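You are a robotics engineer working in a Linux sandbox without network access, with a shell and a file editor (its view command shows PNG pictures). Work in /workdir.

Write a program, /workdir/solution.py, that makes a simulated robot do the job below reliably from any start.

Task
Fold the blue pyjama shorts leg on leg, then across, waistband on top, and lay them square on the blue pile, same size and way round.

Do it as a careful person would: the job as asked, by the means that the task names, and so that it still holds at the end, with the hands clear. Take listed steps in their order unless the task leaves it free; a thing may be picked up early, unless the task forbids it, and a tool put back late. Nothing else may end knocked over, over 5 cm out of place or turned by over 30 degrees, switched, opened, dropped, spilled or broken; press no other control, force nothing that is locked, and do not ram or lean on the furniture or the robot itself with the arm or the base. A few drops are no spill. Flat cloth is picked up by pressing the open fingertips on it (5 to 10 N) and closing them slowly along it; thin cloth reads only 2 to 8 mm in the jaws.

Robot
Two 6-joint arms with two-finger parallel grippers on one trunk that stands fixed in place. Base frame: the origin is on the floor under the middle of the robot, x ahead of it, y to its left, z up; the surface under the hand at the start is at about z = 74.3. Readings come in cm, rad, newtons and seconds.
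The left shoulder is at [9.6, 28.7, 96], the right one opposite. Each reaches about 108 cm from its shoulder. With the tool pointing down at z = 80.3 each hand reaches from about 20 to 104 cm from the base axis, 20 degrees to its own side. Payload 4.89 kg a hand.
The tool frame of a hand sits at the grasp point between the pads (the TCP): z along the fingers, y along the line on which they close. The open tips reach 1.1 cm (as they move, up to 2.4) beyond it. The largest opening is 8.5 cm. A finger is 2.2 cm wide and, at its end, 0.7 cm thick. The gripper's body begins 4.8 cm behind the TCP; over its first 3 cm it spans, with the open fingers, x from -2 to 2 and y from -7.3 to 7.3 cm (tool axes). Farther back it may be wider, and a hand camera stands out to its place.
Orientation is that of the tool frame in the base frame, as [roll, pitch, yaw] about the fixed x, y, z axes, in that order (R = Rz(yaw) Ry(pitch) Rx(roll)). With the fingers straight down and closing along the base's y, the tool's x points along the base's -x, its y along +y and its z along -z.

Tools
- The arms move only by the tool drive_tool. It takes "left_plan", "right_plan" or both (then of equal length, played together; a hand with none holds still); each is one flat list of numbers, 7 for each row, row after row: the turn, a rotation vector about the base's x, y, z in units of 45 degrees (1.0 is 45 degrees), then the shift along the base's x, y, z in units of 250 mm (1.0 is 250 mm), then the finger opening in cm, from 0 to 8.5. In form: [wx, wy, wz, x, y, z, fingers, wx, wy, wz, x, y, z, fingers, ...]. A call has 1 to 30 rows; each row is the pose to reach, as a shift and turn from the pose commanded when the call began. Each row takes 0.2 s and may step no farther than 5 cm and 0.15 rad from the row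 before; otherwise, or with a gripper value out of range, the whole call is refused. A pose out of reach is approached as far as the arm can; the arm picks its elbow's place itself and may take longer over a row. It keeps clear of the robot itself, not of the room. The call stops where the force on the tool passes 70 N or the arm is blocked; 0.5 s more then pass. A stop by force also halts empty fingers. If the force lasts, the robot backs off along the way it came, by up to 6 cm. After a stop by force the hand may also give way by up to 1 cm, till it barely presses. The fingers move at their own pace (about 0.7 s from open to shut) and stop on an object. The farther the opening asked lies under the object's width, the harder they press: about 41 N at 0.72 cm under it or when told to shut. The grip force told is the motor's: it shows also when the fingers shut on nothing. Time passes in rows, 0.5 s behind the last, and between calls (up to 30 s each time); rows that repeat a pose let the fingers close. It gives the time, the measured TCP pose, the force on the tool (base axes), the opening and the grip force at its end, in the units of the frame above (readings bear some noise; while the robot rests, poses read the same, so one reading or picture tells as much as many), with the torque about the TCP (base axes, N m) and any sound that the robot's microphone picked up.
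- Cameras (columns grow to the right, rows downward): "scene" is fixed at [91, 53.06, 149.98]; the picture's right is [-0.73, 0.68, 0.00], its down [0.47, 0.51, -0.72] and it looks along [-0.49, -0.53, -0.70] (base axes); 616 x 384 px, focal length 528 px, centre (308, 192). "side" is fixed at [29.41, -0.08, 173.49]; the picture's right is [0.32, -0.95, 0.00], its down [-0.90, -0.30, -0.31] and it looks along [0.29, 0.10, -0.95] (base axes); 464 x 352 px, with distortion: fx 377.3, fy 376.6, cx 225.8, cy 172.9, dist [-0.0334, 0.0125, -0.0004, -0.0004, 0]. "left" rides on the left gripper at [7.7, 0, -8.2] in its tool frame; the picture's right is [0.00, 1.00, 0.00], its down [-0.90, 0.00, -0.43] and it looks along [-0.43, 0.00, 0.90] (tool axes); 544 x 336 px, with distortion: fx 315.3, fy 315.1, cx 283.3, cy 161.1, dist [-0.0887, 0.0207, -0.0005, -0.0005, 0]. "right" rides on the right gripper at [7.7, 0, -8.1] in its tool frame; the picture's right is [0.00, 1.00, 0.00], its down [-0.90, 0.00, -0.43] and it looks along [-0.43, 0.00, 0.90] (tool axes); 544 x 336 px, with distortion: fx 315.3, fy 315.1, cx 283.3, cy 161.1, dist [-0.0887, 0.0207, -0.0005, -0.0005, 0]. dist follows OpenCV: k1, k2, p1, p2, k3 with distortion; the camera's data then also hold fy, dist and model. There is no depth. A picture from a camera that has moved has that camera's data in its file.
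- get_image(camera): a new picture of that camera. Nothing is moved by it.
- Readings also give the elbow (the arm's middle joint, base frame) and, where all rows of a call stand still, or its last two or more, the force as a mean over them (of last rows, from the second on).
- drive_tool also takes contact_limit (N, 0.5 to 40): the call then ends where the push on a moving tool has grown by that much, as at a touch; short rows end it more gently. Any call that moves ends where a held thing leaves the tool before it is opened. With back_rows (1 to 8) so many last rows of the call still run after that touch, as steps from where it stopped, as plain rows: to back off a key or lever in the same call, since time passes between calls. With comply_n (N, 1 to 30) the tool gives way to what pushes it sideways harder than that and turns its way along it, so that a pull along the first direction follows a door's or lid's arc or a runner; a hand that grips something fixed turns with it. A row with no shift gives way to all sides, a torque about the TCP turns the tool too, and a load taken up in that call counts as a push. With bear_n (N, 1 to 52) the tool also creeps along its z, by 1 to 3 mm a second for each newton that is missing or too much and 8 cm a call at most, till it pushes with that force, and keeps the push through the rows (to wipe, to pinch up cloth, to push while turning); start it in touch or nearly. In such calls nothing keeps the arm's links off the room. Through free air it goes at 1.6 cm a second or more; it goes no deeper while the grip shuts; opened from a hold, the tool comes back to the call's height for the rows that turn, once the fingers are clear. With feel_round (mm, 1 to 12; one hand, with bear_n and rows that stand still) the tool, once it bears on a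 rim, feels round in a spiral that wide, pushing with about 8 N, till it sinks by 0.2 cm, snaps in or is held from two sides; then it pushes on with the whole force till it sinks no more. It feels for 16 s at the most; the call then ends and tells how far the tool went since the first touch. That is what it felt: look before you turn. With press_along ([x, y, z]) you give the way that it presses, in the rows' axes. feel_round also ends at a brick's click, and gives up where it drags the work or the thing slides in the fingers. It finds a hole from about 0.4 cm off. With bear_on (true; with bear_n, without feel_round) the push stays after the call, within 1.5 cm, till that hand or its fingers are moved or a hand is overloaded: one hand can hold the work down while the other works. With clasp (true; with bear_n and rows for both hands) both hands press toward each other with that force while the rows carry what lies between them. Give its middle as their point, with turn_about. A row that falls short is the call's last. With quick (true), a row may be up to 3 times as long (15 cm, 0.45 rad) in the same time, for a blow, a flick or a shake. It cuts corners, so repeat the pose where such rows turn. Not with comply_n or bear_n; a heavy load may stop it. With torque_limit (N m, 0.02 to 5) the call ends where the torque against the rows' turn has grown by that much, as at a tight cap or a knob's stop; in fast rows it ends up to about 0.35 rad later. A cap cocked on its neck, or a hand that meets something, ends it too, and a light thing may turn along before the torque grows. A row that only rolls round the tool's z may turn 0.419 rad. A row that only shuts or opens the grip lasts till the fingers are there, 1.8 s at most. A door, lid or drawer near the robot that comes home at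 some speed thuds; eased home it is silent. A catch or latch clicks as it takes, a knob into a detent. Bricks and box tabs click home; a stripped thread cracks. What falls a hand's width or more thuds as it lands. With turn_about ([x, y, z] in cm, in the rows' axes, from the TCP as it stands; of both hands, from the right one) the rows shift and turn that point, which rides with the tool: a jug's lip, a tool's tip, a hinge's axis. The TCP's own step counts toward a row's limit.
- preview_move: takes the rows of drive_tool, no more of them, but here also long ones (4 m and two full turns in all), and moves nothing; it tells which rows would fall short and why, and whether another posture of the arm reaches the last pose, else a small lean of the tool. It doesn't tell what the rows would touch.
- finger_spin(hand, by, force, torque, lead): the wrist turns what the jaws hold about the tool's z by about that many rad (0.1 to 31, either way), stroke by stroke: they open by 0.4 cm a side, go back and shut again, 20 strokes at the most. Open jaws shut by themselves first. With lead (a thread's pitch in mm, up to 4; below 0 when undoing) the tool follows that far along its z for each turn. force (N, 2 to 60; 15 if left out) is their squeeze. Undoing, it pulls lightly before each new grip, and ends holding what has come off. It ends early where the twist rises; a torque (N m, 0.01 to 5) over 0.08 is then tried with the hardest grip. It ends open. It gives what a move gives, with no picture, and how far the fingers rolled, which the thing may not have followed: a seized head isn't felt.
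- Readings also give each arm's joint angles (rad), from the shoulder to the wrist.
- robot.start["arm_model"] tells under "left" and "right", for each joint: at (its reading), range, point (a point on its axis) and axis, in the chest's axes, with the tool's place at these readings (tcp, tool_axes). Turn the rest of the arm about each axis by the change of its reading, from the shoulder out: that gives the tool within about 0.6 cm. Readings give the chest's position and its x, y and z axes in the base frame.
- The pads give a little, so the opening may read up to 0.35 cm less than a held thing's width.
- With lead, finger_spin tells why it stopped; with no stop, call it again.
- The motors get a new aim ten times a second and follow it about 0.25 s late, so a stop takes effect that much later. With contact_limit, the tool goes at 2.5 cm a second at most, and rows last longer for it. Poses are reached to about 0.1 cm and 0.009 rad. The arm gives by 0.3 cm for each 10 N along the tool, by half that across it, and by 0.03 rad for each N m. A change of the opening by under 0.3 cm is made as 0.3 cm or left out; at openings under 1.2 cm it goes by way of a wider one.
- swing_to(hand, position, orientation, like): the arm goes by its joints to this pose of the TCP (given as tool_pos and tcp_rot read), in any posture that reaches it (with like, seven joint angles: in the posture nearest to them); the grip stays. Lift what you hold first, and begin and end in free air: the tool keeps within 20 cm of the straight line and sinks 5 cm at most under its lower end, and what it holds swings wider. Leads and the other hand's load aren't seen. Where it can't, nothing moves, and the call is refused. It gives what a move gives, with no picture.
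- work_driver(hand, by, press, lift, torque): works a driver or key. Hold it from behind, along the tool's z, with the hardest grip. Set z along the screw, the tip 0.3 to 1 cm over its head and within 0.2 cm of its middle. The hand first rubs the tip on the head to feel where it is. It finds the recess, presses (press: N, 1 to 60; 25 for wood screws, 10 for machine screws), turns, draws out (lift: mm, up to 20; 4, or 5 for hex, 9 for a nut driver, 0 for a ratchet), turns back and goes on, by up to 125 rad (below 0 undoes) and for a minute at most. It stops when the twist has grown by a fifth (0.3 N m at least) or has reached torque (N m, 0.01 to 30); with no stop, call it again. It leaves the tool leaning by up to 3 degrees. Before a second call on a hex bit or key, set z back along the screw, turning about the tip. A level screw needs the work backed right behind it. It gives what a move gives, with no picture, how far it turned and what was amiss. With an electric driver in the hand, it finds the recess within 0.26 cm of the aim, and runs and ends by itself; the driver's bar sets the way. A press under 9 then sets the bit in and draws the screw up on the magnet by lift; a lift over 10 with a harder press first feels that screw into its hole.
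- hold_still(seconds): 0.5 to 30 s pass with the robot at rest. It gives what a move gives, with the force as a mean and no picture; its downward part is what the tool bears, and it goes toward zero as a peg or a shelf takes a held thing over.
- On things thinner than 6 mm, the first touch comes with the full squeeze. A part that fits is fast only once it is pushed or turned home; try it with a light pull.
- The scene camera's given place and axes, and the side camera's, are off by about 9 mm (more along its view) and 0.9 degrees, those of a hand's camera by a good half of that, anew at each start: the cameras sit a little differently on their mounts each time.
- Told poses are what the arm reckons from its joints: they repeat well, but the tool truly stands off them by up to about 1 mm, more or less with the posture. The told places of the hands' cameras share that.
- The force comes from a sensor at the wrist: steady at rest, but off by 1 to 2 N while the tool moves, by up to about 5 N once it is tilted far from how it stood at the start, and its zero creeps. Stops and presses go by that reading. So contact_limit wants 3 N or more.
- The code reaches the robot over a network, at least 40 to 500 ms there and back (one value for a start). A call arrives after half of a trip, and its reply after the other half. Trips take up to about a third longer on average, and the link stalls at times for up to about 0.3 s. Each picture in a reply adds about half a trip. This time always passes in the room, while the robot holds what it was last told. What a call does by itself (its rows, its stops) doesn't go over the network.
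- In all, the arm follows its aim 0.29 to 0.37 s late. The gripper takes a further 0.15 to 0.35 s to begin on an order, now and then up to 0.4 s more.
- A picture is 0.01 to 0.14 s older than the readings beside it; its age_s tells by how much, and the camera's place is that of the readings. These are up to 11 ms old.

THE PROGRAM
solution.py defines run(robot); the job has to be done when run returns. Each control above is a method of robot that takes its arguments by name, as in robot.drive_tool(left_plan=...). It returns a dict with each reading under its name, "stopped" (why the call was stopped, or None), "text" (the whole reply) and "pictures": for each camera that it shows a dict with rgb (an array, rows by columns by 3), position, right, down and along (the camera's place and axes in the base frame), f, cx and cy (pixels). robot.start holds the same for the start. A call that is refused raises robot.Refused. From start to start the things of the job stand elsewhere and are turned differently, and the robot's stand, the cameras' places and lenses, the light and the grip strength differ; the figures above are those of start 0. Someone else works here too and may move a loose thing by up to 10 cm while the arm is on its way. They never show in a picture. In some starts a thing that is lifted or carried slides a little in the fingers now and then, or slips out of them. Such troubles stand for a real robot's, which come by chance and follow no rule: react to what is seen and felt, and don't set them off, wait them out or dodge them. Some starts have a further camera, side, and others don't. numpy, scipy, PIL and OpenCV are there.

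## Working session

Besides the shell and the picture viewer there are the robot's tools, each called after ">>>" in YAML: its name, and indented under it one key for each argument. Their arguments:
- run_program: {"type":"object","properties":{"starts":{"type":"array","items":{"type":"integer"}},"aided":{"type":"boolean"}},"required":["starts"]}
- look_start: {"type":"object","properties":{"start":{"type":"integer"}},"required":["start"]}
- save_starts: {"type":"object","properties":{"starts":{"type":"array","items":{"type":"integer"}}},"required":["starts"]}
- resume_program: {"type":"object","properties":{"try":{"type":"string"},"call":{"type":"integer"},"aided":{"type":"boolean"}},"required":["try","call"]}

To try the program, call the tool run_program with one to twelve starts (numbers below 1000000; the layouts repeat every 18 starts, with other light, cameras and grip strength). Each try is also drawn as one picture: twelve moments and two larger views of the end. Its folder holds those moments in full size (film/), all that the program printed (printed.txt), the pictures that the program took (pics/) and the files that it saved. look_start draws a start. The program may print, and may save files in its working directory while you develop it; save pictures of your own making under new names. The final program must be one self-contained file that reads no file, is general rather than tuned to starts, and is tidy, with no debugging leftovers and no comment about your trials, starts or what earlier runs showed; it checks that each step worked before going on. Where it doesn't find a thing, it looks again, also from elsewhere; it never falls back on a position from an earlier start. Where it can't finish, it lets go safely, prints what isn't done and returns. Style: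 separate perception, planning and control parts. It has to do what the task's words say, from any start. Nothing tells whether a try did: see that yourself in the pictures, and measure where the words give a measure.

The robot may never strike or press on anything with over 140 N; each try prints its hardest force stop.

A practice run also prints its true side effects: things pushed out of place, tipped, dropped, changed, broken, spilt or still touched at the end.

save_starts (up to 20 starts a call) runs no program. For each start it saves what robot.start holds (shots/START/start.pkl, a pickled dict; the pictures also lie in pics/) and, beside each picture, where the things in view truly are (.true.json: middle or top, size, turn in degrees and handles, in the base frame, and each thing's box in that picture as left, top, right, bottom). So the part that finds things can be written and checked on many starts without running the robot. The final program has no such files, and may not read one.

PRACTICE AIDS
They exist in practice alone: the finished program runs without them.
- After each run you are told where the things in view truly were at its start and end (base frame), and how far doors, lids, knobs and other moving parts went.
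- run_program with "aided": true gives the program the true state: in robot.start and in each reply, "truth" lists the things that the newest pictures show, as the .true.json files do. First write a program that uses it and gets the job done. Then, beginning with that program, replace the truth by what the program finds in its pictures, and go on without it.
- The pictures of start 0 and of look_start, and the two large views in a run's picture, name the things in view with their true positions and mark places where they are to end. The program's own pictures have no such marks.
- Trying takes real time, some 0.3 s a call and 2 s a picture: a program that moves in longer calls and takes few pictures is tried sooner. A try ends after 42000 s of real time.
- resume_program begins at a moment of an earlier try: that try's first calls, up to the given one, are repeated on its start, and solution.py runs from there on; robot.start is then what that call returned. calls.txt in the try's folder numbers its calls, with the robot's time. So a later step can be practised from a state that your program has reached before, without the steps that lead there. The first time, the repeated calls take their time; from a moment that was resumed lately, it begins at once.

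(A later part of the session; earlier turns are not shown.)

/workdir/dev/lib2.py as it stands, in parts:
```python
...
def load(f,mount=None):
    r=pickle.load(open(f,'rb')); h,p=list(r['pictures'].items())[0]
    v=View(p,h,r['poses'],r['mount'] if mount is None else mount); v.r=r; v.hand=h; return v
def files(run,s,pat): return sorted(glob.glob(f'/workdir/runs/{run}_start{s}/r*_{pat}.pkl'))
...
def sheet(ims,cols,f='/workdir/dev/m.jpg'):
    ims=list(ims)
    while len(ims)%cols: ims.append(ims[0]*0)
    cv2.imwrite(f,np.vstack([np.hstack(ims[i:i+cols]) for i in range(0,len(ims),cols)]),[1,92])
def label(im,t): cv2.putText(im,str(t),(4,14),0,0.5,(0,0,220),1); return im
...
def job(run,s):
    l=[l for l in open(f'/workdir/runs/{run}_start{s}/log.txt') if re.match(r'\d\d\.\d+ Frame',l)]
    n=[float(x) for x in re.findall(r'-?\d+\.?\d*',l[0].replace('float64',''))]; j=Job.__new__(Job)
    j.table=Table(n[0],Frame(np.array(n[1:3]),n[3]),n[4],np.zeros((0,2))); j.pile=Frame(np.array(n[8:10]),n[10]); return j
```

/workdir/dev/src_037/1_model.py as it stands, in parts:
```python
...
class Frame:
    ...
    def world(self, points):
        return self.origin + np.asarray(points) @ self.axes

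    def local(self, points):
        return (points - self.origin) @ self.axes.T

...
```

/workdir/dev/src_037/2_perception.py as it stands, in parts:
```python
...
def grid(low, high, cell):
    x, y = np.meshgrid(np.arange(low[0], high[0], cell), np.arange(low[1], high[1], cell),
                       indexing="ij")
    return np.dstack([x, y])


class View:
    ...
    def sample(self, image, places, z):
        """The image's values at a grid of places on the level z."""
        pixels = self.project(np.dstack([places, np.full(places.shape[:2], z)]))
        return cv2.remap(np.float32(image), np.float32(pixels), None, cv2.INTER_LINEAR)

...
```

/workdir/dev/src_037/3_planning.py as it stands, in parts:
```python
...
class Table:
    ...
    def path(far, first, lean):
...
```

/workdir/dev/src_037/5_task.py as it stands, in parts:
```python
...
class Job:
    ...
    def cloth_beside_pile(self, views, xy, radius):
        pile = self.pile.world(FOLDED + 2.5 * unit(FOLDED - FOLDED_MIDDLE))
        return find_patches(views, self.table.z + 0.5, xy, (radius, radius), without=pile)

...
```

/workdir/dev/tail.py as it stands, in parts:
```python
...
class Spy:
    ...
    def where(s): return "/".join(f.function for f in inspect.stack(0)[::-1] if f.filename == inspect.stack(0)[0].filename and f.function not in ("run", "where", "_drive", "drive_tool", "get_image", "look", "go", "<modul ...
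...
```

```bash
cd /workdir/dev; python lg.py 038; cat lg.py fin.py last.py hv.py lib2.py
```

```text
1026 t=729 v0 46:l0.75/6 58:r0.28/11 # !! there is no cloth in the left hand | 80:l0.53/6 93:r0.35/26 span49 109:l0.8/23 span49 127:r0.53/17 span53 144:l0.47/26 span33 162:r0.75/14 span39 # !! the shorts would not spread | 182:l0.88/27 # !! the arms have no room for the next move | 208:l0.93/26 221:r0.4/27 span55 238:l0.35/27 span43 257:r0.33/26 span61 # pick 1269 False 60.0 276:l0.75/4,r0.65/16 span60 # pick 1414 False 60.0 295:l0.75/13,r0.4/10 span59 # pick 1198 False 60.0 314:l0.65/20,r0.72/4 span62 # pick 923 False 61.0 332:l1.0/25,r0.45/3 span58 # !! the waistband would not come into view | <do <new
1027 t=721 v1 44:l0.44/18 57:r0.28/37 span42 74:l0.32/96 span65 # open 1425 [-7.  1.] [[-33.0, 16.0], [-32.0, -18.0]] 94:l0.28/95,r0.4/18 # tips [-1.4  2.1] [-1.8 -2.5] # joined 2054 (array([44.,  0.]), 0) # halving left -15 60 110:l0.44/95,r0.4/95 span38 # pile 0.6 # halved 1128 45.9 # -0.3 18.7 27.7 128:l0.64/74,r0.64/66 # ahead [ 3.9 -4.3] # beyond [-0.2 -0.2  0.8  0.4] # DONE 6.0 # !! FORCED | 174:r0.28/91 # pile 0.8 197:l0.2/95 209:r0.68/26 span54 227:l0.52/17 span32 246:r0.4/96 span61 # pick 1288 False 62.0 264:l0.36/39,r0.44/95 span59 # pick 1214 True 62.0 283:l0.6/14,r0.6/13 301:l0.4/95,r0.32/42 span58 # open 1217 [-10.   4.] None # ! the shorts do not lie open | # pick 1222 True 59.0 325:l0.36/95,r0.48/13 342:l0.6/47,r0.28/95 span57 # !! a corner of the hems lay hidden | <do <new
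1029 t=824 v1 48:l0.4/79 61:r0.29/80 span42 78:l0.32/79 span64 # open 1337 [-9.  3.] [[-30.0, 15.0], [-31.0, -17.0]] 97:l0.32/79,r0.43/11 # tips [-1.5  2.4] [-1.9 -1.6] # joined 2046 (array([44.,  0.]), 0) # halving left -2 40 109:l0.43/79,r0.4/30 span37 # pile 0.5 # halved 1228 44.1 # 0.3 20.2 30.3 # !! leg does not lie neatly on leg | 136:l0.22/79 148:r0.4/48 span54 165:l0.29/79 span43 184:r0.25/79 span63 # pick 1371 False 62.0 207:l0.22/79,r0.29/80 span64 # pick 1525 True 62.0 225:l0.43/24,r0.4/22 241:l0.5/13,r0.47/10 span62 # open 1237 [-11.   0.] [[-28.0, 17.0], [-28.0, -17.0]] 261:l0.36/78,r0.32/79 # tips [-1.7  2.3] [-2.  -2.1] # joined 1959 (array([44., -0.]), 2) # halving left -1 0 273:l0.47/79,r0.29/79 span38 # pile 0.5 # halved 1218 44.5 # -0.5 19.6 30.1 # !! leg does not lie neatly on leg | 300:l0.5/21 310:r0.72/60 span46 326:l0.36/79 span50 342:r0.61/42 span51 359:l0.4/26 span41 375:r0.68/65 span44 # !! the shorts would not spread | <do <new
1030 t=444 v1 44:l0.35/26 57:r0.21/96 span42 74:l0.21/97 span63 # open 1481 [-8.  1.] [[-36.0, 13.0], [-32.0, -19.0]] 93:l0.24/96,r0.35/97 # tips [-1.6  3.6] [-2.3 -2.2] # joined 1952 (array([43., -0.]), -2) # !! the hands do not reach both ends of the centre line | 114:l0.24/15 # !! the arms have no room for the next move | 140:l0.17/2 # !! there is no cloth in the left hand | 153:l0.35/28 # !! the arms have no room for the next move | 176:l0.35/96 189:r0.32/43 span42 # !! the arms have no room for the next move | 221:l0.53/65 # !! the arms have no room for the next move | <do <new <spread <new <open_heap <new <take_trailing_end <take <plan <plan_grasps  the arms have no room for the next move
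1031 t=872 v0 47:l0.56/17 59:r0.48/3 span42 76:l0.24/23 span64 # open 1466 [-8.  0.] [[-35.0, 14.0], [-34.0, -16.0]] 95:l0.61/2,r0.61/14 # tips [-1.   2.2] [-1.1 -3.1] # joined 2050 (array([44., -0.]), 0) # halving left 18 40 111:l0.77/22,r0.61/3 span38 # pile 0.5 # halved 1162 45.5 # -0.2 19.0 28.4 129:l0.8/12,r1.15/23 # ahead [ 3.9 -3.2] # beyond [ 1.   0.   0.7 -0.7] # DONE 6.9 # !! FORCED | 177:r0.51/15 # pile 0.5 201:l0.67/4 214:r0.91/22 span46 231:l0.4/24 span48 250:r0.64/4 span48 # !! the arms have no room for the next move | 276:l0.72/8 289:r0.61/11 span46 306:l0.67/9 span46 326:r1.04/23 span49 343:l0.35/23 span57 # pick 1540 False 59.0 364:l0.4/23,r0.16/23 span44 # pick 1691 False 58.0 383:l0.8/5,r0.72/18 span50 # pick 1326 False 59.0 405:l0.67/9,r0.8/3 span43 # pick 1526 False 55.0 423:l0.99/19,r0.8/3 span54 # !! the waistband would not come into view | <do <new
1032 t=882 v1 46:l0.2/54 58:r0.48/6 span42 75:l0.36/53 span63 # open 1323 [-10.   0.] [[-28.0, 17.0], [-31.0, -17.0]] 99:l0.36/53,r0.52/5 # tips [-2.2  1.5] [-1.  -2.6] # joined 2004 (array([44.,  1.]), 3) # halving left -1 40 112:l0.64/24,r0.32/54 span37 # pile 0.6 # halved 1232 45.5 # 0.0 20.1 29.4 130:l1.04/46,r0.64/26 # ahead [-0.2 -2.5] # beyond [-0.7  0.2  0.7  0.8] # DONE 6.7 # !! FORCED | 172:r0.52/10 # pile 0.7 194:l0.4/19 205:r0.28/53 span46 223:l0.52/38 span52 241:r0.44/53 span47 258:l0.64/25 span30 276:r0.48/54 span61 # pick 1370 False 63.0 299:l0.52/10,r0.28/5 span65 # pick 1659 True 65.0 325:l0.4/14,r0.76/20 340:l0.52/12,r0.44/6 span61 # open 1320 [-11.   5.] [[-28.0, 15.0], [-30.0, -18.0]] 363:l0.6/9,r0.48/16 # tips [-1.3  2.3] [-1.7 -2.3] # joined 1892 (array([44., -2.]), -2) # RECOVERED <do <new <spread <new
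1034 t=943 v1 43:l0.29/73 56:r0.33/73 span41 73:l0.73/23 span65 # open 1490 [-6.  1.] [[-34.0, 17.0], [-33.0, -19.0]] 93:l0.64/12,r0.33/73 # tips [-1.6  1.4] [-1.7 -2.9] # joined 2031 (array([44.,  1.]), 3) # halving left -2 0 106:l0.64/20,r0.48/8 span39 # pile 0.5 # halved 1228 47.2 # -1.1 19.6 28.9 124:l0.59/33,r0.59/53 # ahead [ 3.9 -3.1] # beyond [-0.2 -0.   0.7  0.1] # DONE 5.7 # !! FORCED | 169:r0.59/14 # pile 0.5 192:l0.33/73 204:r0.48/73 span44 221:l0.4/73 span45 239:r0.73/13 span41 255:l0.48/74 span34 273:r0.48/73 span54 # !! the shorts would not spread | 290:l0.53/73 301:r0.92/62 span38 319:l0.35/74 span36 338:r0.44/45 span60 # pick 1398 False 63.0 360:l0.4/23,r0.24/74 span64 # pick 1648 False 65.0 383:l0.48/10,r0.64/15 span61 # pick 1271 False 64.0 406:l0.35/73,r0.4/14 span64 # pick 1526 True 58.0 429:l0.59/33,r0.68/10 445:l0.33/28,r0.53/8 span58 # open 1138 [-13.  -5.] [[-26.0, 18.0], [-27.0, -14.0]] 464:l0.35/74,r0.24/73 # tips [-1.3  2.5] [-1.  -2.1] # joined 1903 (array([44., -0.]), 2) # RECOVERED <do <new <spread <new
1038 t=886 v1 45:l0.2/73 58:r0.33/72 span43 75:l0.33/72 span62 # open 1291 [-11.   0.] [[-29.0, 17.0], [-30.0, -16.0]] 95:l0.4/13,r0.53/7 # tips [-1.2  3. ] [-1.9 -3.2] # joined 1476 (array([33., -5.]), -27) # ! the legs do not lie side by side | # pick 1475 True 51.0 114:l0.64/15,r0.4/72 130:l0.33/72,r0.68/22 span54 # !! a corner of the hems lay hidden | 156:l0.48/72 168:r0.53/15 span30 185:l0.29/28 span61 # pick 1519 True 65.0 204:l0.73/54,r0.55/14 222:l0.4/7,r0.35/20 span65 # open 1276 None None # ! the shorts do not lie open | # pick 1283 True 64.0 248:l0.59/7,r0.59/16 265:l0.29/72,r0.29/72 span64 # open 1214 [-12.  -1.] None # !! the shorts do not lie open | 288:l0.2/72 302:r0.44/18 span36 319:l0.64/8 span41 339:r0.4/72 span40 355:l0.35/72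 span51 374:r0.24/27 span62 <do <new <spread <new
1039 t=880 v0 46:l0.76/10 59:r0.52/4 span42 76:l0.85/15 span59 # open 1547 [-6.  2.] [[-33.0, 17.0], [-38.0, -18.0]] 95:l0.49/40,r0.36/41 # tips [-1.6  2.1] [-1.7 -2.1] # joined 1958 (array([44., -0.]), 0) # halving left -4 20 108:l0.49/40,r0.4/40 span38 # pile 0.6 # halved 1159 46.1 # -0.4 18.4 28.0 126:l1.08/36,r0.76/27 # ahead [ 4.  -3.3] # beyond [-0.  -0.4  1.1 -0. ] # DONE 6.7 # !! FORCED | 171:r0.72/13 # pile 0.5 195:l0.23/40 208:r0.72/13 span44 225:l0.43/8 span44 243:r0.52/6 span61 # pick 1403 False 62.0 262:l0.52/5,r0.43/9 span64 # pick 1647 True 65.0 286:l0.49/41,r0.49/8 303:l0.4/40,r0.4/13 span56 # !! a corner of the hems lay hidden | 323:l0.23/37 336:r0.76/25 span51 # !! the arms have no room for the next move | 361:l0.59/5 373:r0.65/22 span53 391:l0.72/9 span34 411:r0.68/6 span64 <do <new <spread <new
1040 t=438 v1 45:l0.67/7 57:r0.32/18 span42 74:l0.32/33 span63 # open 1391 [-8.  1.] [[-33.0, 15.0], [-31.0, -19.0]] 93:l0.43/11,r0.32/80 # tips [-0.4  3.4] [-1.7 -3.6] # joined 2061 (array([44., -0.]), -2) # ! the legs do not lie side by side | # pick 2062 True 53.0 123:l0.64/8,r0.35/80 138:l0.35/80,r0.43/13 span61 # open 1425 [-7.  1.] [[-34.0, 16.0], [-33.0, -17.0]] 157:l0.35/80,r0.35/81 # tips [-0.8  3.2] [-1.4 -3.4] # joined 2041 (array([44., -1.]), -3) # halving left -7 20 169:l0.43/81,r0.35/18 span38 # pile 0.4 # halved 1168 46.6 # -0.6 19.1 29.1 187:l0.67/60,r0.72/24 # ahead [ 4. -3.] # beyond [-0.3  0.1  0.6 -0.4] # DONE 6.2
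1042 t=769 v1 43:l0.59/7 55:r0.39/13 span42 72:l0.2/74 span64 # open 1309 [-10.   1.] [[-32.0, 15.0], [-30.0, -16.0]] 92:l0.31/73,r0.39/7 # tips [-1.6  3.6] [-1.6 -2.2] # joined 1727 (array([38.,  0.]), -8) # halving left 3 60 105:l0.59/13,r0.51/73 span38 # pile 0.6 # halved 1197 47.9 # -0.8 18.6 30.1 # !! leg does not lie neatly on leg | 136:l0.43/73 # !! the arms have no room for the next move | 157:l0.31/16 168:r0.2/73 span49 185:l0.35/73 span58 # pick 1387 False 61.0 208:l0.39/19,r0.27/73 span66 # pick 1573 False 64.0 227:l0.31/74,r0.43/21 span56 # pick 1202 False 63.0 247:l0.39/20,r0.35/17 span66 # pick 1375 True 68.0 269:l0.59/7,r0.35/14 284:l0.47/11,r0.31/73 span60 # open 1159 [-12.   4.] [[-28.0, 14.0], [-27.0, -16.0]] 303:l0.43/10,r0.43/9 # tips [-1.3  2.1] [-2.6 -2.8] # joined 1581 (array([36., -0.]), -9) # halving left 8 60 320:l0.47/48,r0.39/73 span37 # pile 0.6 # halved 1117 45.7 # 0.0 18.1 27.2 340:l0.66/59,r0.82/46 # ahead [ 3.9 -4.5] # beyond [ 0.1 -0.4  0.7 -0.5] # DONE 7.2
1043 t=525 v1 48:l0.63/7 # !! there is no cloth in the left hand | 64:l0.73/5 # !! there is no cloth in the left hand | 77:l0.66/6 91:r0.35/13 span44 108:l0.59/9 span41 127:r0.32/13 span60 # pick 1289 False 64.0 147:l0.45/10,r0.45/5 span67 # pick 1663 True 63.0 167:l0.66/5,r0.66/9 186:l0.35/31,r0.32/31 span65 # open 1240 [-11.  -1.] [[-29.0, 16.0], [-28.0, -17.0]] 209:l0.49/20,r0.32/31 # tips [-1.5  2.4] [-1.8 -3.2] # joined 2000 (array([42., -0.]), 0) # halving left 21 40 221:l0.56/19,r0.38/32 span38 # pile 0.5 # halved 1129 46.4 # -0.1 18.1 27.5 243:l0.77/29,r1.05/29 # ahead [-4.4 -0.3] # beyond [-0.9  0.9  1.3 -0.4] # DONE 6.9
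# lg.py run [starts] : compact digest of each log
import sys,glob,re
for d in sorted(glob.glob(f'/workdir/runs/{sys.argv[1]}_*'),key=lambda d:int(d.split('start')[1].split('_')[0])):
    s=d.split('start')[1]
    if sys.argv[2:] and s not in sys.argv[2:]: continue
    out=[]; L=open(d+'/log.txt').read().split('\n'); t=0
    for l in L:
        if m:=re.match(r'\d+ t=(\d+)',l): t=m.group(1)
        if l.startswith('variant'): out.append('v'+l.split()[1])
        elif re.search(r'pinch n=1 ',l): out.append(l.split()[0]+':'+','.join(h+w+'/'+g for h,w,g in re.findall(r'\| (\w) .*? w([-\d.]+) g(\d+)',l)))
        elif l.startswith(('span','seam')): out.append('%s%.0f'%(l[:4],float(l.split()[1])))
        elif l.startswith('laid'): out.append('wd%.0f'%float(l.split()[2]))
        elif l.startswith('#'): out.append(l)
        elif re.match(r'  File.*, in (?!run|go|choose)',l): out.append('<'+l.split()[-1])
        elif 'Setback:' in l or 'Error' in l: out.append(l.split(':',1)[-1][:40])
    print(s,f't={t}',*out)
# fin.py run starts : halved (last left_halve) and end views in the pile's frame, with pile outline
from lib2 import *
run,starts=sys.argv[1],sys.argv[2].split(','); cols=int(sys.argv[3]) if sys.argv[3:] else 4
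if starts==['all']: starts=sorted((d.split('start')[1] for d in glob.glob(f'/workdir/runs/{run}_*')),key=lambda x:int(x.split('_')[0]))
ims=[]; cell=0.1
for s in starts:
    F=files(run,s,'right_end')
    if not F: continue
    j=job(run,s); v=load(F[0]); L=grid((-35,-38),(7,7),cell); P=j.pile.world(L); z=j.table.z+4.6
    im=v.sample(v.rgb,P,z); im=im/np.median(v.rgb[v.cloth>0],0)*(.35,.45,.7); o=np.ascontiguousarray(np.clip(im*255,0,255).astype(np.uint8)[::-1,::-1,::-1])
    px=lambda q:np.int32(((7,7)-np.array(q))/cell)[...,::-1]
    cv2.polylines(o,[px(FOLDED)],True,(0,0,255),1)
    for t in v.r.get('truth') or []:
        if 'own_corners' in t:
            for i,q in enumerate(t['own_corners']+[t['neck']]): cv2.circle(o,tuple(int(x) for x in px(j.pile.local(np.array(q[:2])))),4,[(0,0,255),(255,0,255),(0,255,0),(255,255,0),(0,255,255)][i],2)
            print(s,{k:np.round(x,1).tolist() for k,x in t.items() if k in('size','top_z')},round(t['top_z']-j.table.z,1), j.pile.local(np.array(t['corners'])[:,:2]).round(1).tolist())
    p=find_patches([v],z,j.pile.world((-13,-15)),(30,30))[0]; l=j.pile.local(p.edge); print(s,l.min(0),l.max(0),np.ptp(l,axis=0))
    ims.append(label(o,s))
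sheet(ims,cols)
# last.py run:starts[;run:starts] pattern cols cell (rx,ry) [index] : ortho of one picture
from lib2 import *
pat,cols,cell,R=sys.argv[2],int(sys.argv[3]),float(sys.argv[4]),np.array(eval(sys.argv[5])); idx=eval(sys.argv[6]) if sys.argv[6:] else [-1]; ims=[]
for part in sys.argv[1].split(';'):
  run,starts=part.split(':'); starts=starts.split(',')
  if starts==['all']: starts=sorted((d.split('start')[1] for d in glob.glob(f'/workdir/runs/{run}_*')),key=lambda x:int(x.split('_')[0]))
  for s in starts:
    F=[f for f in files(run,s,'*') if re.search(pat,os.path.basename(f)) and 'scene' not in f]
    for f in (F if idx=='all' else [F[i] for i in idx if -len(F)<=i<len(F)]):
        v=load(f); T=[t for t in v.r.get('truth') or [] if 'own_corners' in t]; j=job(run,s); z=j.table.z+.6
        try: c=j.cloth_beside_pile([v],v.eye[:2],70)[0].middle
        except IndexError: continue
        P=grid(c-R,c+R-1e-6,cell); im=v.sample(v.rgb,P,z); im=im/np.median(v.rgb[v.cloth>0],0)*(.35,.45,.7)
        o=np.ascontiguousarray(np.clip(im*255,0,255).astype(np.uint8)[::-1,::-1,::-1])
        for t in T:
            for i,q in enumerate(t['own_corners']+[t['neck']]): cv2.circle(o,tuple(int(x) for x in ((c+R-q[:2])/cell)[::-1]),4,[(0,0,255),(255,0,255),(0,255,0),(255,255,0),(0,255,255)][i],2)
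        cv2.line(o,(5,25),(5+int(10/cell),25),(0,0,0),2); ims.append(label(o,run+':'+s+' '+os.path.basename(f)[1:-4]))
sheet(ims,cols)
# hv.py run starts cols: halved shorts in the cross-fold frame with planned pinches
from lib2 import *
log=lambda *a:None
import lib2; lib2.log=log
run,starts=sys.argv[1],sys.argv[2].split(','); cols=int(sys.argv[3])
if starts==['all']: starts=sorted((d.split('start')[1] for d in glob.glob(f'/workdir/runs/{run}_*')),key=lambda x:int(x.split('_')[0]))
ims=[]; cell=0.125
for s in starts:
    F=files(run,s,'left_halve')
    if not F: continue
    j=job(run,s); v=load(F[-1]); p=j.cloth_beside_pile([v],v.eye[:2],70)[0]
    h=[float(l.split()[3]) for l in open(f'/workdir/runs/{run}_start{s}/log.txt') if l.startswith('# halving')][-1]+j.table.front.heading
    lf=find_long_fold(p,h)
    if not lf: continue
    f=place_cross_fold(p,lf); hi=np.array((30,18)); P=f.world(grid((-25,-18),hi,cell))
    im=v.sample(v.rgb,P,j.table.z+.6); im=im/np.median(v.rgb[v.cloth>0],0); im=(1+(im-1)*1.8)*(.35,.45,.7); o=np.ascontiguousarray(np.clip(im*255,0,255).astype(np.uint8)[::-1,::-1,::-1])
    cv2.line(o,(0,240),(288,240),(0,0,255),1)
    ims.append(label(o,f'{s} sk{lf.heading-f.heading:.1f} w{np.ptp(f.local(p.edge)[:,1]):.1f}'))
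sheet(ims,cols)
import sys,glob,pickle,time,os; sys.path.insert(0,'/workdir/dev')
exec(''.join(open(f).read() for f in sorted(glob.glob('/workdir/dev/src/[1-5]*.py'))))
np.set_printoptions(precision=2,suppress=True,linewidth=200)
def load(f,mount=None):
    r=pickle.load(open(f,'rb')); h,p=list(r['pictures'].items())[0]
    v=View(p,h,r['poses'],r['mount'] if mount is None else mount); v.r=r; v.hand=h; return v
def files(run,s,pat): return sorted(glob.glob(f'/workdir/runs/{run}_start{s}/r*_{pat}.pkl'))
def top(v,places,z,mask=False):
    im=v.rgb*(0.5+0.5*v.clear[...,None]) if mask else v.rgb
    return np.ascontiguousarray(np.clip(v.sample(im,places,z)*255,0,255).astype(np.uint8)[::-1,::-1,::-1])
def sheet(ims,cols,f='/workdir/dev/m.jpg'):
    ims=list(ims)
    while len(ims)%cols: ims.append(ims[0]*0)
    cv2.imwrite(f,np.vstack([np.hstack(ims[i:i+cols]) for i in range(0,len(ims),cols)]),[1,92])
def label(im,t): cv2.putText(im,str(t),(4,14),0,0.5,(0,0,220),1); return im
import re,builtins
def job(run,s):
    l=[l for l in open(f'/workdir/runs/{run}_start{s}/log.txt') if re.match(r'\d\d\.\d+ Frame',l)]
    n=[float(x) for x in re.findall(r'-?\d+\.?\d*',l[0].replace('float64',''))]; j=Job.__new__(Job)
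    j.table=Table(n[0],Frame(np.array(n[1:3]),n[3]),n[4],np.zeros((0,2))); j.pile=Frame(np.array(n[8:10]),n[10]); return j
```

```bash
cd /workdir/dev; python fin.py 038 all 4
```

```text
1027 {'top_z': 80.7} 6.0 [[-7.0, -29.6], [-0.8, -1.2], [-26.7, -1.1], [-27.3, -28.0]]
1027 [-28.28 -30.58] [-0.58 -0.13] [27.7  30.45]
1031 {'top_z': 80.5} 6.9 [[-26.5, -28.1], [-6.3, -29.6], [0.8, -1.2], [-26.6, -0.8]]
1031 [-28.22 -29.43] [1.13 0.15] [29.35 29.59]
1032 {'top_z': 79.9} 6.7 [[-25.7, -30.0], [-5.5, -27.8], [-1.0, -1.5], [-26.3, -0.4]]
1032 [-28.2  -30.95] [-0.68  0.23] [27.52 31.18]
1034 {'top_z': 80.0} 5.7 [[-26.8, -28.5], [-7.9, -30.4], [-0.2, -1.6], [-26.3, -1.0]]
1034 [-28.15 -30.27] [-0.4  -0.01] [27.75 30.27]
1039 {'top_z': 80.2} 6.7 [[-27.5, -28.2], [-8.1, -30.5], [-0.4, -1.8], [-26.1, -0.6]]
1039 [-28.61 -30.19] [-0.6  -0.37] [28.01 29.82]
1040 {'top_z': 80.4} 6.2 [[-27.1, -28.5], [-7.5, -28.5], [-1.4, -0.9], [-27.4, -0.7]]
1040 [-28.1  -29.66] [-0.6   0.25] [27.5  29.91]
1042 {'top_z': 80.9} 7.2 [[-6.9, -29.7], [-1.1, -1.2], [-26.1, -1.8], [-26.4, -28.4]]
1042 [-28.18 -29.81] [ 0.01 -0.25] [28.19 29.56]
1043 {'top_z': 81.2} 6.9 [[-6.7, -29.5], [-2.7, 0.8], [-27.7, -0.8], [-27.3, -28.1]]
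1043 [-28.8  -29.92] [-1.45  0.99] [27.35 30.91]
```

View /workdir/dev/m.jpg

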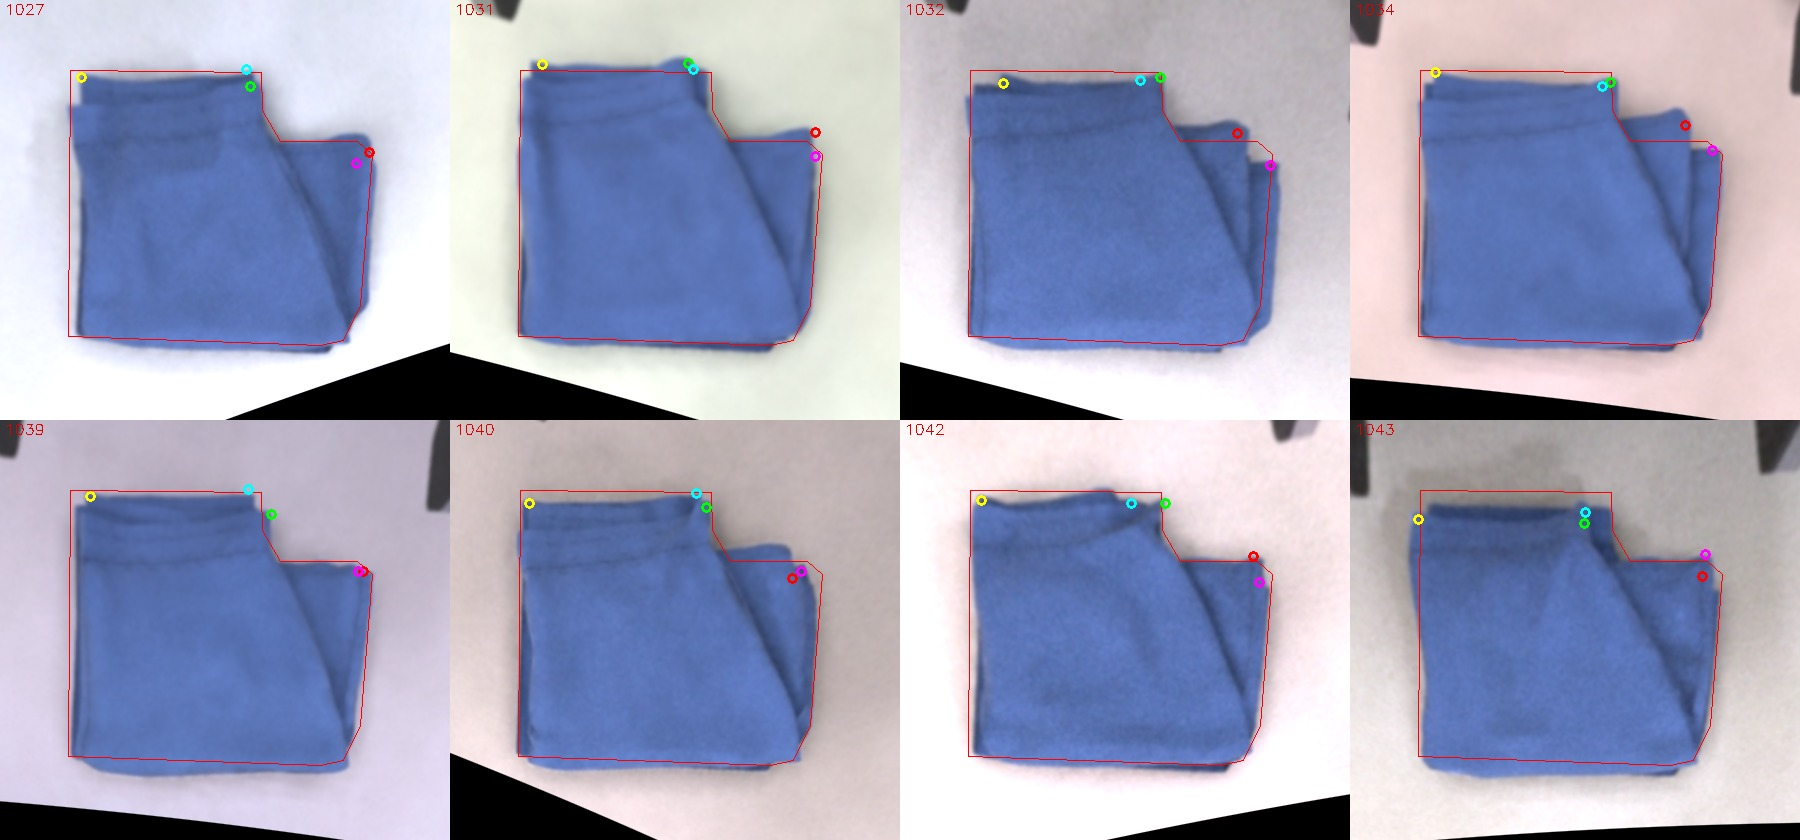

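```bash
cd /workdir/dev; python last.py '038:all' 'left_halve' 6 0.2 '(30,28)' "'all'"
```

```text
(no output)
```

View /workdir/dev/m.jpg

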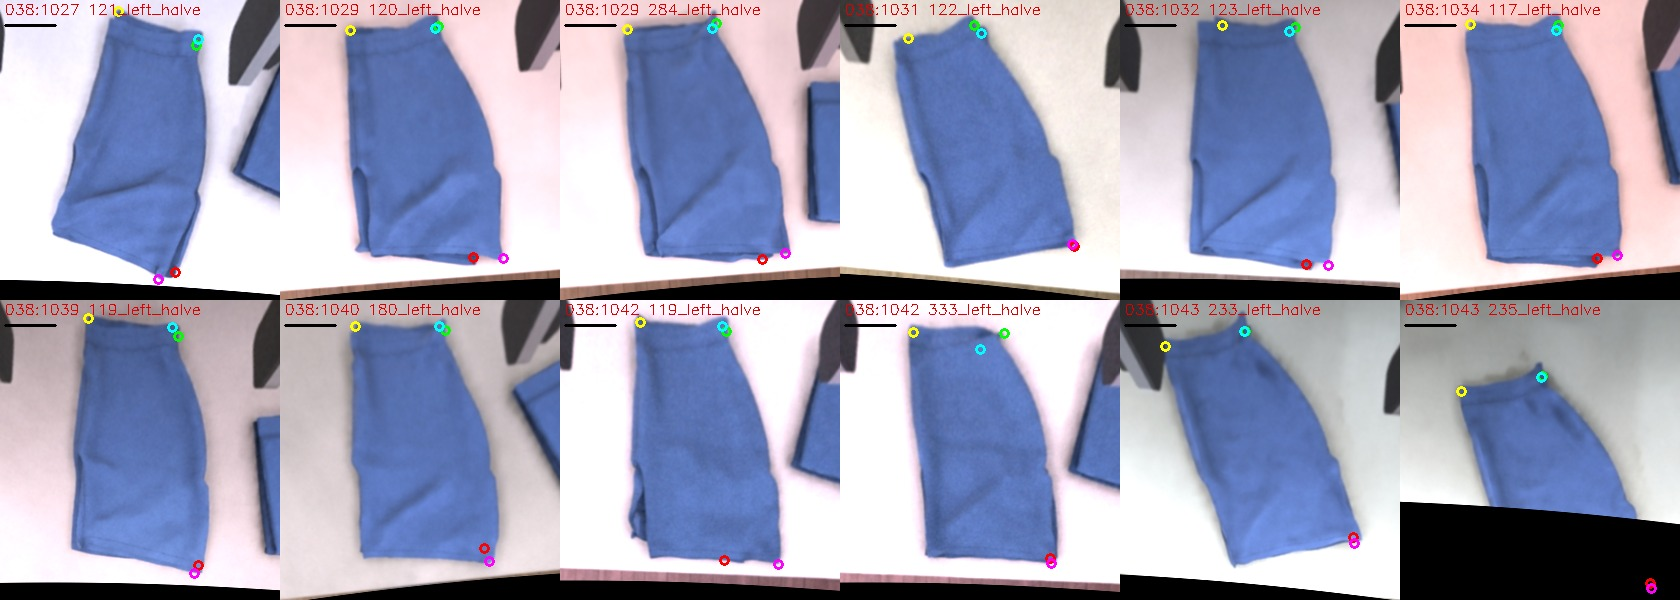

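```bash
cd /workdir/dev; cat > jv.py <<'E'
# jv.py runs : the view after each join (last left_join picture of each group)
from lib2 import *
ims=[]; cell=float(sys.argv[3]) if sys.argv[3:] else 0.2; R=np.array((28,34))
for part in sys.argv[1].split(';'):
  run,starts=part.split(':'); starts=starts.split(',')
  if starts==['all']: starts=sorted((d.split('start')[1] for d in glob.glob(f'/workdir/runs/{run}_*')),key=lambda x:int(x.split('_')[0]))
  for s in starts:
    for f in files(run,s,'left_join'):
        v=load(f)
        if 'see' not in v.r['where']: continue
        T=[t for t in v.r.get('truth') or [] if 'own_corners' in t]; j=job(run,s); z=j.table.z+.6
        try: c=j.cloth_beside_pile([v],v.eye[:2],70)[0].middle
        except IndexError: continue
        P=grid(c-R,c+R-1e-6,cell); im=v.sample(v.rgb,P,z); im=im/np.median(v.rgb[v.cloth>0],0); im=(1+(im-1)*1.6)*(.35,.45,.7)
        o=np.ascontiguousarray(np.clip(im*255,0,255).astype(np.uint8)[::-1,::-1,::-1])
        ims.append(label(o,run+':'+s+' '+os.path.basename(f)[1:4]))
sheet(ims,int(sys.argv[2]))
E
python jv.py '038:all' 5 0.19
```

```text
(no output)
```

View /workdir/dev/m.jpg

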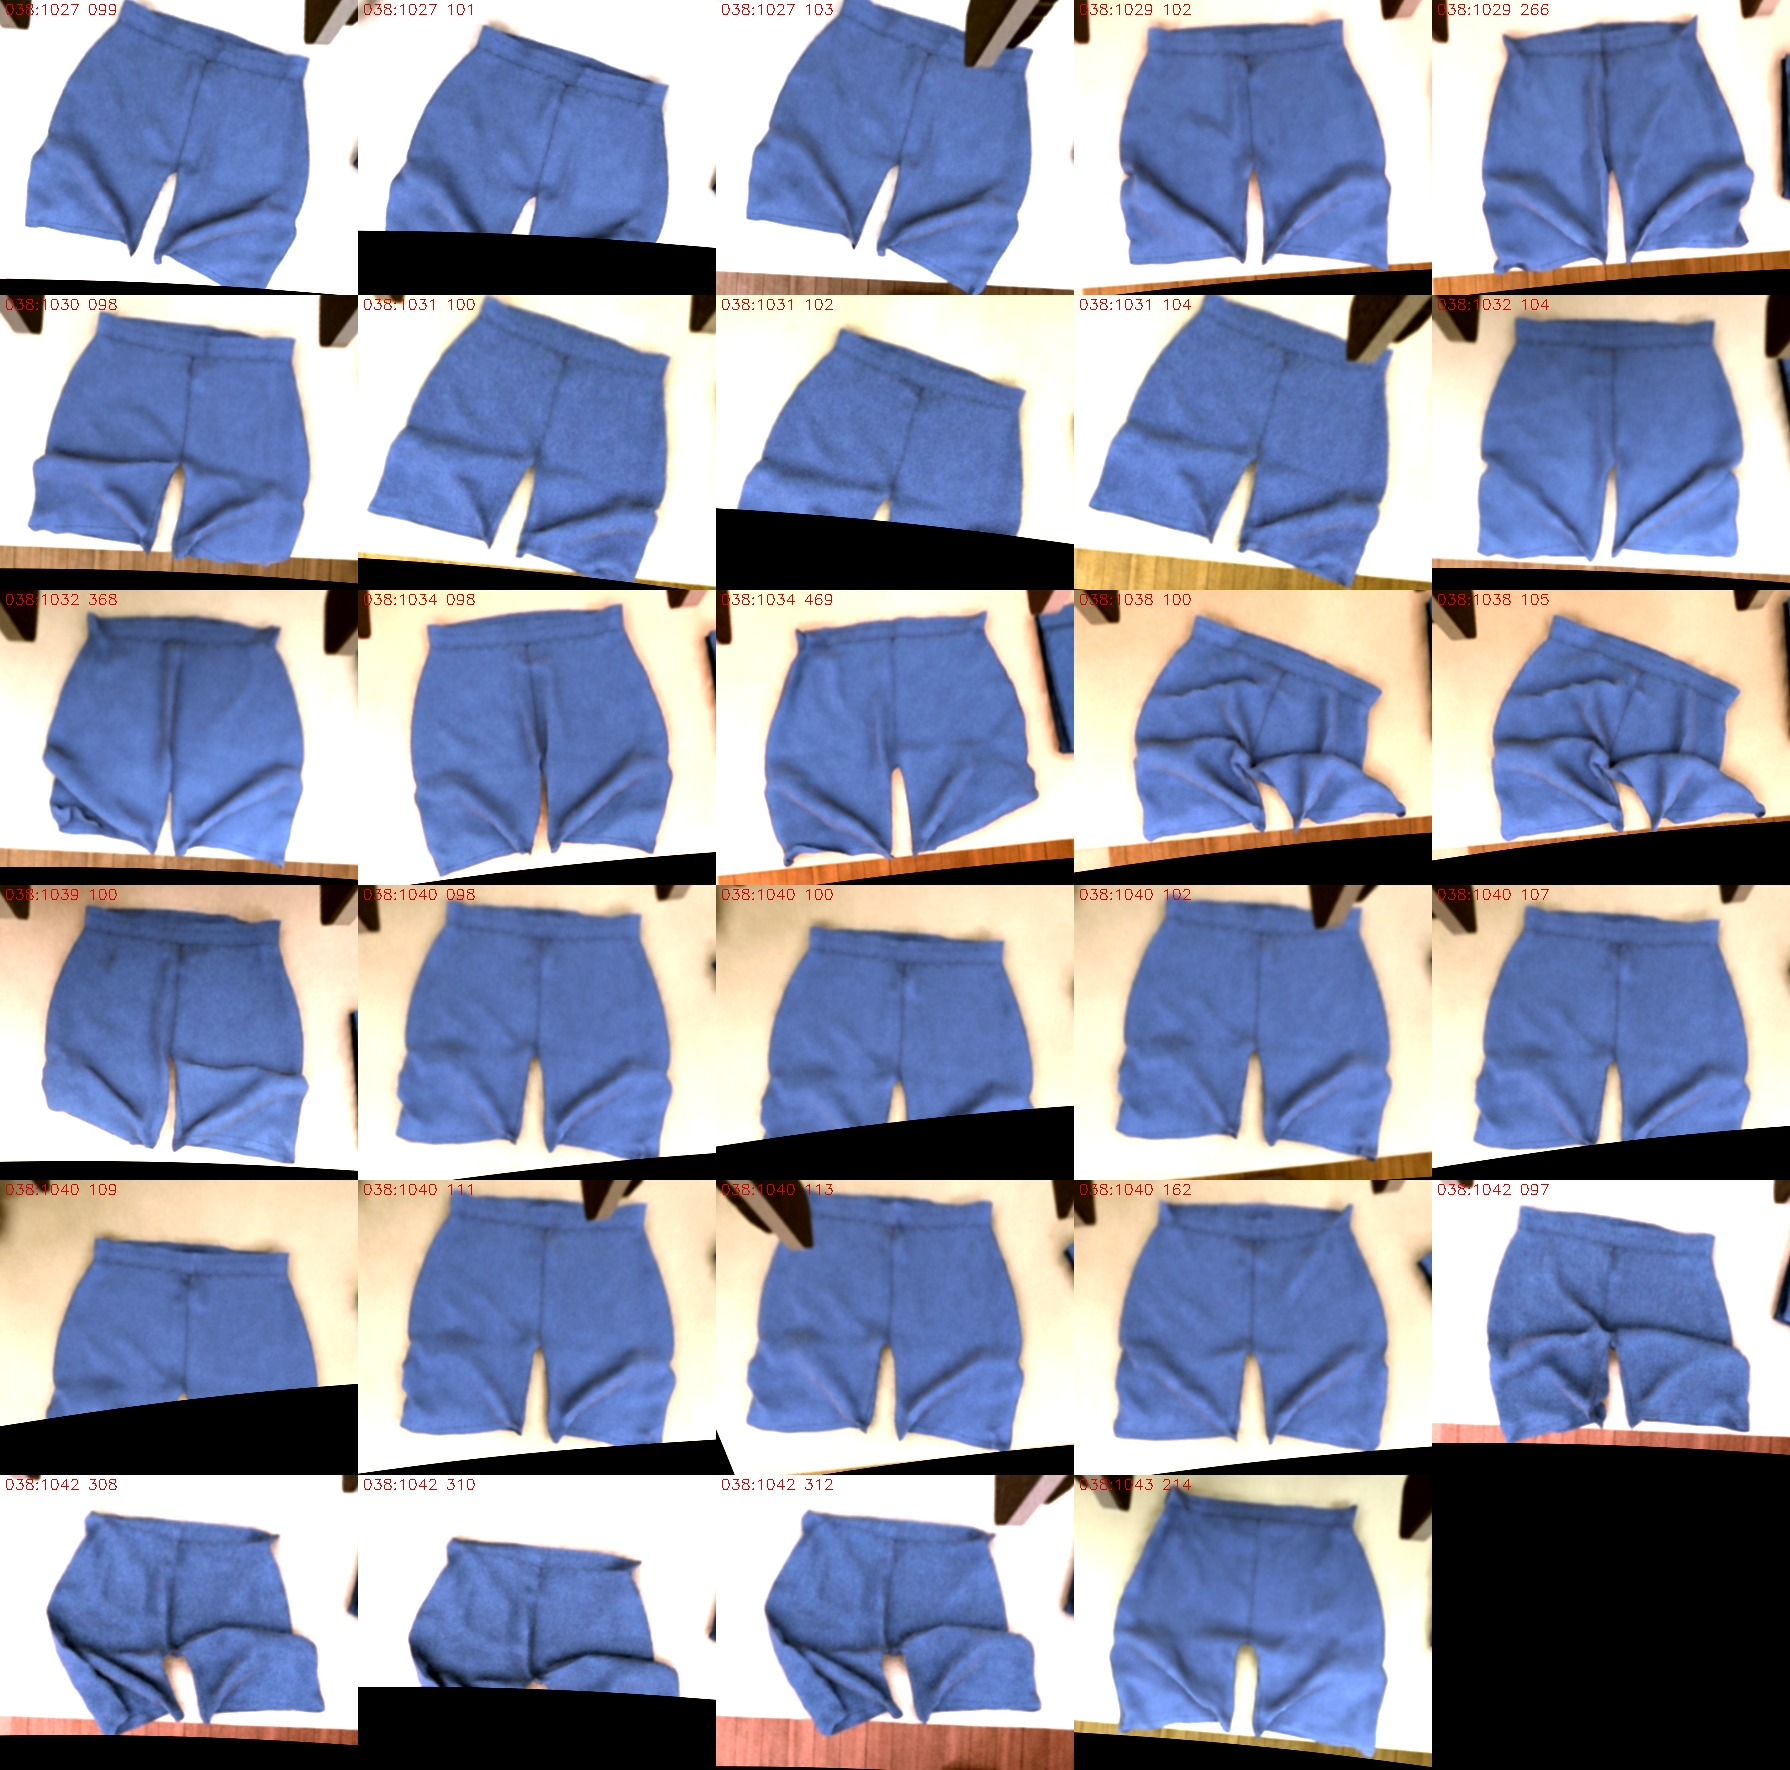

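```bash
cd /workdir/runs; for s in 1026 1030 1031 1039 1042; do echo == $s; grep -B3 'no room\|do not reach' 038_start$s/log.txt | cut -c1-260; done; cat ../dev/why.py
```

```text
== 1026
185 t=368 trail:do/new/spread/new/open_heap/new/take_trailing_end/see/look_down/travel/move n=12 | r [ 48.18  18.27 103.8 ] F[ 0.  -1.3 -0.1] w8.53 g0.0 
187 t=372 trail:do/new/spread/new/open_heap/new/take_trailing_end/take/move n=14 | r [53.61 49.02 88.22] F[-0.8 -1.4 -0.3] w8.53 g0.1 
take {'right': Corner(tip=array([59.25, 51.78]), inward=np.float64(131.87706883616988), angle=133.43550428824508)}
# !! the arms have no room for the next move |
== 1030
97 t=169 join:do/new/spread/new/join_legs/see/look_down/travel/move n=12 | l [ 64.76  24.2  127.37] F[ 0.3 -0.2 -0.1] w8.5 g0.0 | r [ 72.63 -30.63 102.14] F[-0.2  0.7 -0.9] w8.5 g0.0 
# tips [-1.6  3.6] [-2.3 -2.2]
# joined 1952 (array([43., -0.]), -2)
# !! the hands do not reach both ends of the centre line |
--
117 t=220 trail:do/new/spread/new/open_heap/new/take_trailing_end/see/look_down/travel/move n=11 | r [ 66.75  10.61 103.48] F[-0.4  0.3 -1.3] w8.5 g0.0 
119 t=224 trail:do/new/spread/new/open_heap/new/take_trailing_end/take/move n=10 | r [78.18 32.49 87.83] F[-0.5  1.1 -0.7] w8.5 g0.0 
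take {'right': Corner(tip=array([81.35, 32.54]), inward=np.float64(124.16728344534897), angle=58.56901905781749)}
# !! the arms have no room for the next move |
--
154 t=298 trail:do/new/spread/new/open_heap/new/take_trailing_end/travel/move n=20 | l [ 67.3   -4.55 141.69] F[-1.6  3.  -4.1] w0.35 g27.4 | r [ 67.57 -34.39 100.19] F[ 0.5  0.6 -1.3] w8.5 g0.0 
155 t=304 trail:do/new/spread/new/open_heap/new/take_trailing_end/move n=25 | l [ 70.6   54.56 100.61] F[-0.3 -0.3 -1.1] w0.35 g27.0 
156 t=307 trail:do/new/spread/new/open_heap/new/take_trailing_end/see/look_down/travel/move n=11 | r [ 66.63  10.71 103.41] F[ 0.4  0.2 -1.3] w8.5 g0.0 
# !! the arms have no room for the next move |
--
195 t=385 wide:do/new/spread/new/open_heap/take_lowest_corner/drop/release/move n=1 | l [85.14 39.19 83.35] F[-0.4  0.5 -0.1] w4.03 g0.1 
196 t=387 wide:do/new/spread/new/open_heap/take_lowest_corner/drop/release/move n=5 | l [82.12 41.11 92.23] F[ 0.2  1.4 -0.8] w4.03 g0.1 
197 t=389 wide:do/new/spread/new/open_heap/take_lowest_corner/see/look_down/travel/move n=8 | l [ 63.51  18.71 109.49] F[ 0.1 -0.4  0. ] w8.5 g0.0 
# !! the arms have no room for the next move |
--
224 t=441 trail:do/new/spread/new/open_heap/new/take_trailing_end/see/look_down/travel/move n=11 | r [ 66.69  10.7  103.43] F[ 0.1 -0.2 -0.7] w8.5 g0.0 
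226 t=442 trail:do/new/spread/new/open_heap/new/take_trailing_end/see/look_down/travel/move n=3 | r [ 78.12   8.66 103.4 ] F[ 0.2  0.7 -1.6] w8.5 g0.0 
228 t=444 trail:do/new/spread/new/open_heap/new/take_trailing_end/see/look_down/travel/move n=5 | r [ 60.61  22.68 103.4 ] F[ 0.   0.6 -1.2] w8.5 g0.0 
# !! the arms have no room for the next move |
--
    return table.choose(start, grasp_options(wanted, most_twist))
           ~~~~~~~~~~~~^^^^^^^^^^^^^^^^^^^^^^^^^^^^^^^^^^^^^^^^^^
  File "solution.py", line 649, in choose
    raise Setback("the arms have no room for the next move")
<run_path>.Setback: the arms have no room for the next move
== 1031
256 t=484 wide:do/new/spread/new/open_heap/take_lowest_corner/drop/release/move n=1 | l [75.33 42.7  82.81] F[-0.4 -0.2  0.4] w4.0 g0.0 
257 t=486 wide:do/new/spread/new/open_heap/take_lowest_corner/drop/release/move n=6 | l [72.4  44.67 91.75] F[-0.6 -0.1 -0.3] w4.0 g0.1 
258 t=488 wide:do/new/spread/new/open_heap/take_lowest_corner/see/look_down/travel/move n=8 | l [ 52.29  20.68 108.88] F[0.5 0.2 0. ] w8.48 g0.1 
# !! the arms have no room for the next move |
== 1039
342 t=694 wide:do/new/spread/new/open_heap/take_lowest_corner/drop/release/move n=1 | l [63.38 42.73 82.68] F[-0.7  0.1  0.3] w4.0 g0.0 
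343 t=696 wide:do/new/spread/new/open_heap/take_lowest_corner/drop/release/move n=5 | l [60.33 44.47 91.65] F[-0.9  0.9  0.1] w4.0 g0.1 
344 t=699 wide:do/new/spread/new/open_heap/take_lowest_corner/see/look_down/travel/move n=9 | l [ 42.09  17.78 108.82] F[-0.1  0.7 -0.8] w8.51 g0.1 
# !! the arms have no room for the next move |
== 1042
137 t=255 trail:do/new/spread/new/open_heap/new/take_trailing_end/travel/move n=19 | l [ 54.79  11.05 141.72] F[ 0.3  0.1 -2.1] w0.43 g73.7 | r [ 54.34 -11.26  99.84] F[-0.7  0.  -0.5] w8.46 g0.1 
138 t=260 trail:do/new/spread/new/open_heap/new/take_trailing_end/move n=25 | l [ 57.92  70.69 100.1 ] F[-0.6  0.3 -1.6] w0.43 g73.5 
139 t=264 trail:do/new/spread/new/open_heap/new/take_trailing_end/see/look_down/travel/move n=9 | r [ 53.7   26.73 103.08] F[-1.1  0.1 -0.5] w8.46 g0.1 
# !! the arms have no room for the next move |
import dry
from dry import *
import lib2
N=sum([[n]*k for n,k in (('upper',9),('elbow',4),('fore',9),('w1',4),('w2',4),('tool',5),('knuck',4),('cam',2))],[])
old=Table.choose
def choose(s,start,options):
    options=list(options)
    try: return old(s,start,options)
    except Setback:
        moves=max(options,key=lambda m:s.margin(start,m))
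        rows=interpolate(start,[{**start,**moves[0]},*moves[1:]],6); l,r=[Posture(h,rows[h]) for h in HANDS]
        ap=distance(l.balls[:,:,None],r.balls[:,None])-l.radii[:,None]-r.radii; i,a,b=np.unravel_index(ap.argmin(),ap.shape)
        print('   margin',round(s.margin(start,moves),1),'apart',ap.min((1,2)).round(),N[a],N[b],'stretch',l.stretch.max().round(1),r.stretch.max().round(1),'roll',abs(l.roll).max().round(),abs(r.roll).max().round(),'low',[round((x.balls[...,2]-x.radii).min()-s.z,1) for x in (l,r)]); print('     ',*moves[-1].values())
        raise
Table.choose=choose
exec(open('dry.py').read().split("if __name__=='__main__':")[1].replace('\n  ','\n'))
```

```bash
cd /workdir/dev; cat raw.py; cat > gv.py <<'E'
# gv.py run start cols : all 'see' pictures of a try in the table frame, with truth corners and tools
from lib2 import *
run,s,cols=sys.argv[1],sys.argv[2],int(sys.argv[3]); lo=int(sys.argv[4]) if sys.argv[4:] else 0; hi_=int(sys.argv[5]) if sys.argv[5:] else 9999
j=job(run,s); F=j.table.front; cell=0.3; hi=np.array((68,88)); P=F.world(grid((-6,-8),hi,cell)); ims=[]; lastn=-9
for f in files(run,s,'*'):
    n=int(os.path.basename(f)[1:4])
    if not lo<=n<=hi_: continue
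    v=load(f)
    if 'see' not in v.r['where']: continue
    if n-lastn==2: lastn=n; continue
    lastn=n
    im=v.sample(v.rgb,P,j.table.z+.6); im=im/np.median(v.rgb[v.cloth>0],0); im=np.where(im>0,(1+(im-1)*1.3),0)*(.35,.45,.7); o=np.ascontiguousarray(np.clip(im*255,0,255).astype(np.uint8)[::-1,::-1,::-1])
    px=lambda q:tuple(int(x) for x in ((hi-F.local(np.array(q[:2])))/cell)[::-1])
    for t in v.r.get('truth') or []:
        if 'own_corners' in t:
            for i,q in enumerate(t['own_corners']+[t['neck']]): cv2.circle(o,px(q),4 if q[2]<j.table.z+5 else 7,[(0,0,255),(255,0,255),(0,255,0),(255,255,0),(0,255,255)][i],2)
    for h,p in v.r['poses'].items():
        if p[6]==0: cv2.drawMarker(o,px(p),(0,0,0),0,14,2)
    ims.append(label(o,s+' '+os.path.basename(f)[1:-4]))
sheet(ims,cols)
E
python gv.py 038 1026 5
```

```text
# raw.py run starts regex cols scale
from lib2 import *
import re
run,starts,pat,cols,sc=sys.argv[1],sys.argv[2].split(','),sys.argv[3],int(sys.argv[4]),float(sys.argv[5]); ims=[]
if starts==['all']: starts=sorted((d.split('start')[1] for d in glob.glob(f'/workdir/runs/{run}_*')),key=lambda x:int(x.split('_')[0]))
for s in starts:
    for f in files(run,s,'*'):
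        if not re.search(pat,os.path.basename(f)): continue
        r=pickle.load(open(f,'rb')); h,p=list(r['pictures'].items())[0]; o=p['rgb'].astype(float)
        o=np.ascontiguousarray(np.clip(o*245/np.percentile(o,97).clip(150),0,255).astype(np.uint8)[:,:,::-1])
        if h in HANDS:
            v=load(f)
            for t in r.get('truth') or []:
                if 'own_corners' in t:
                    for i,c in enumerate(t['own_corners']+[t['neck']]): cv2.circle(o,tuple(int(x) for x in v.project(np.array(c))),5,[(0,0,255),(255,0,255),(0,255,0),(255,255,0),(0,255,255)][i],2)
            o=o[::-1,::-1]
        ims.append(label(cv2.resize(o,(int(544*sc),int(336*sc)),interpolation=cv2.INTER_AREA),s+' '+os.path.basename(f)[1:-4]))
sheet(ims,cols)
```

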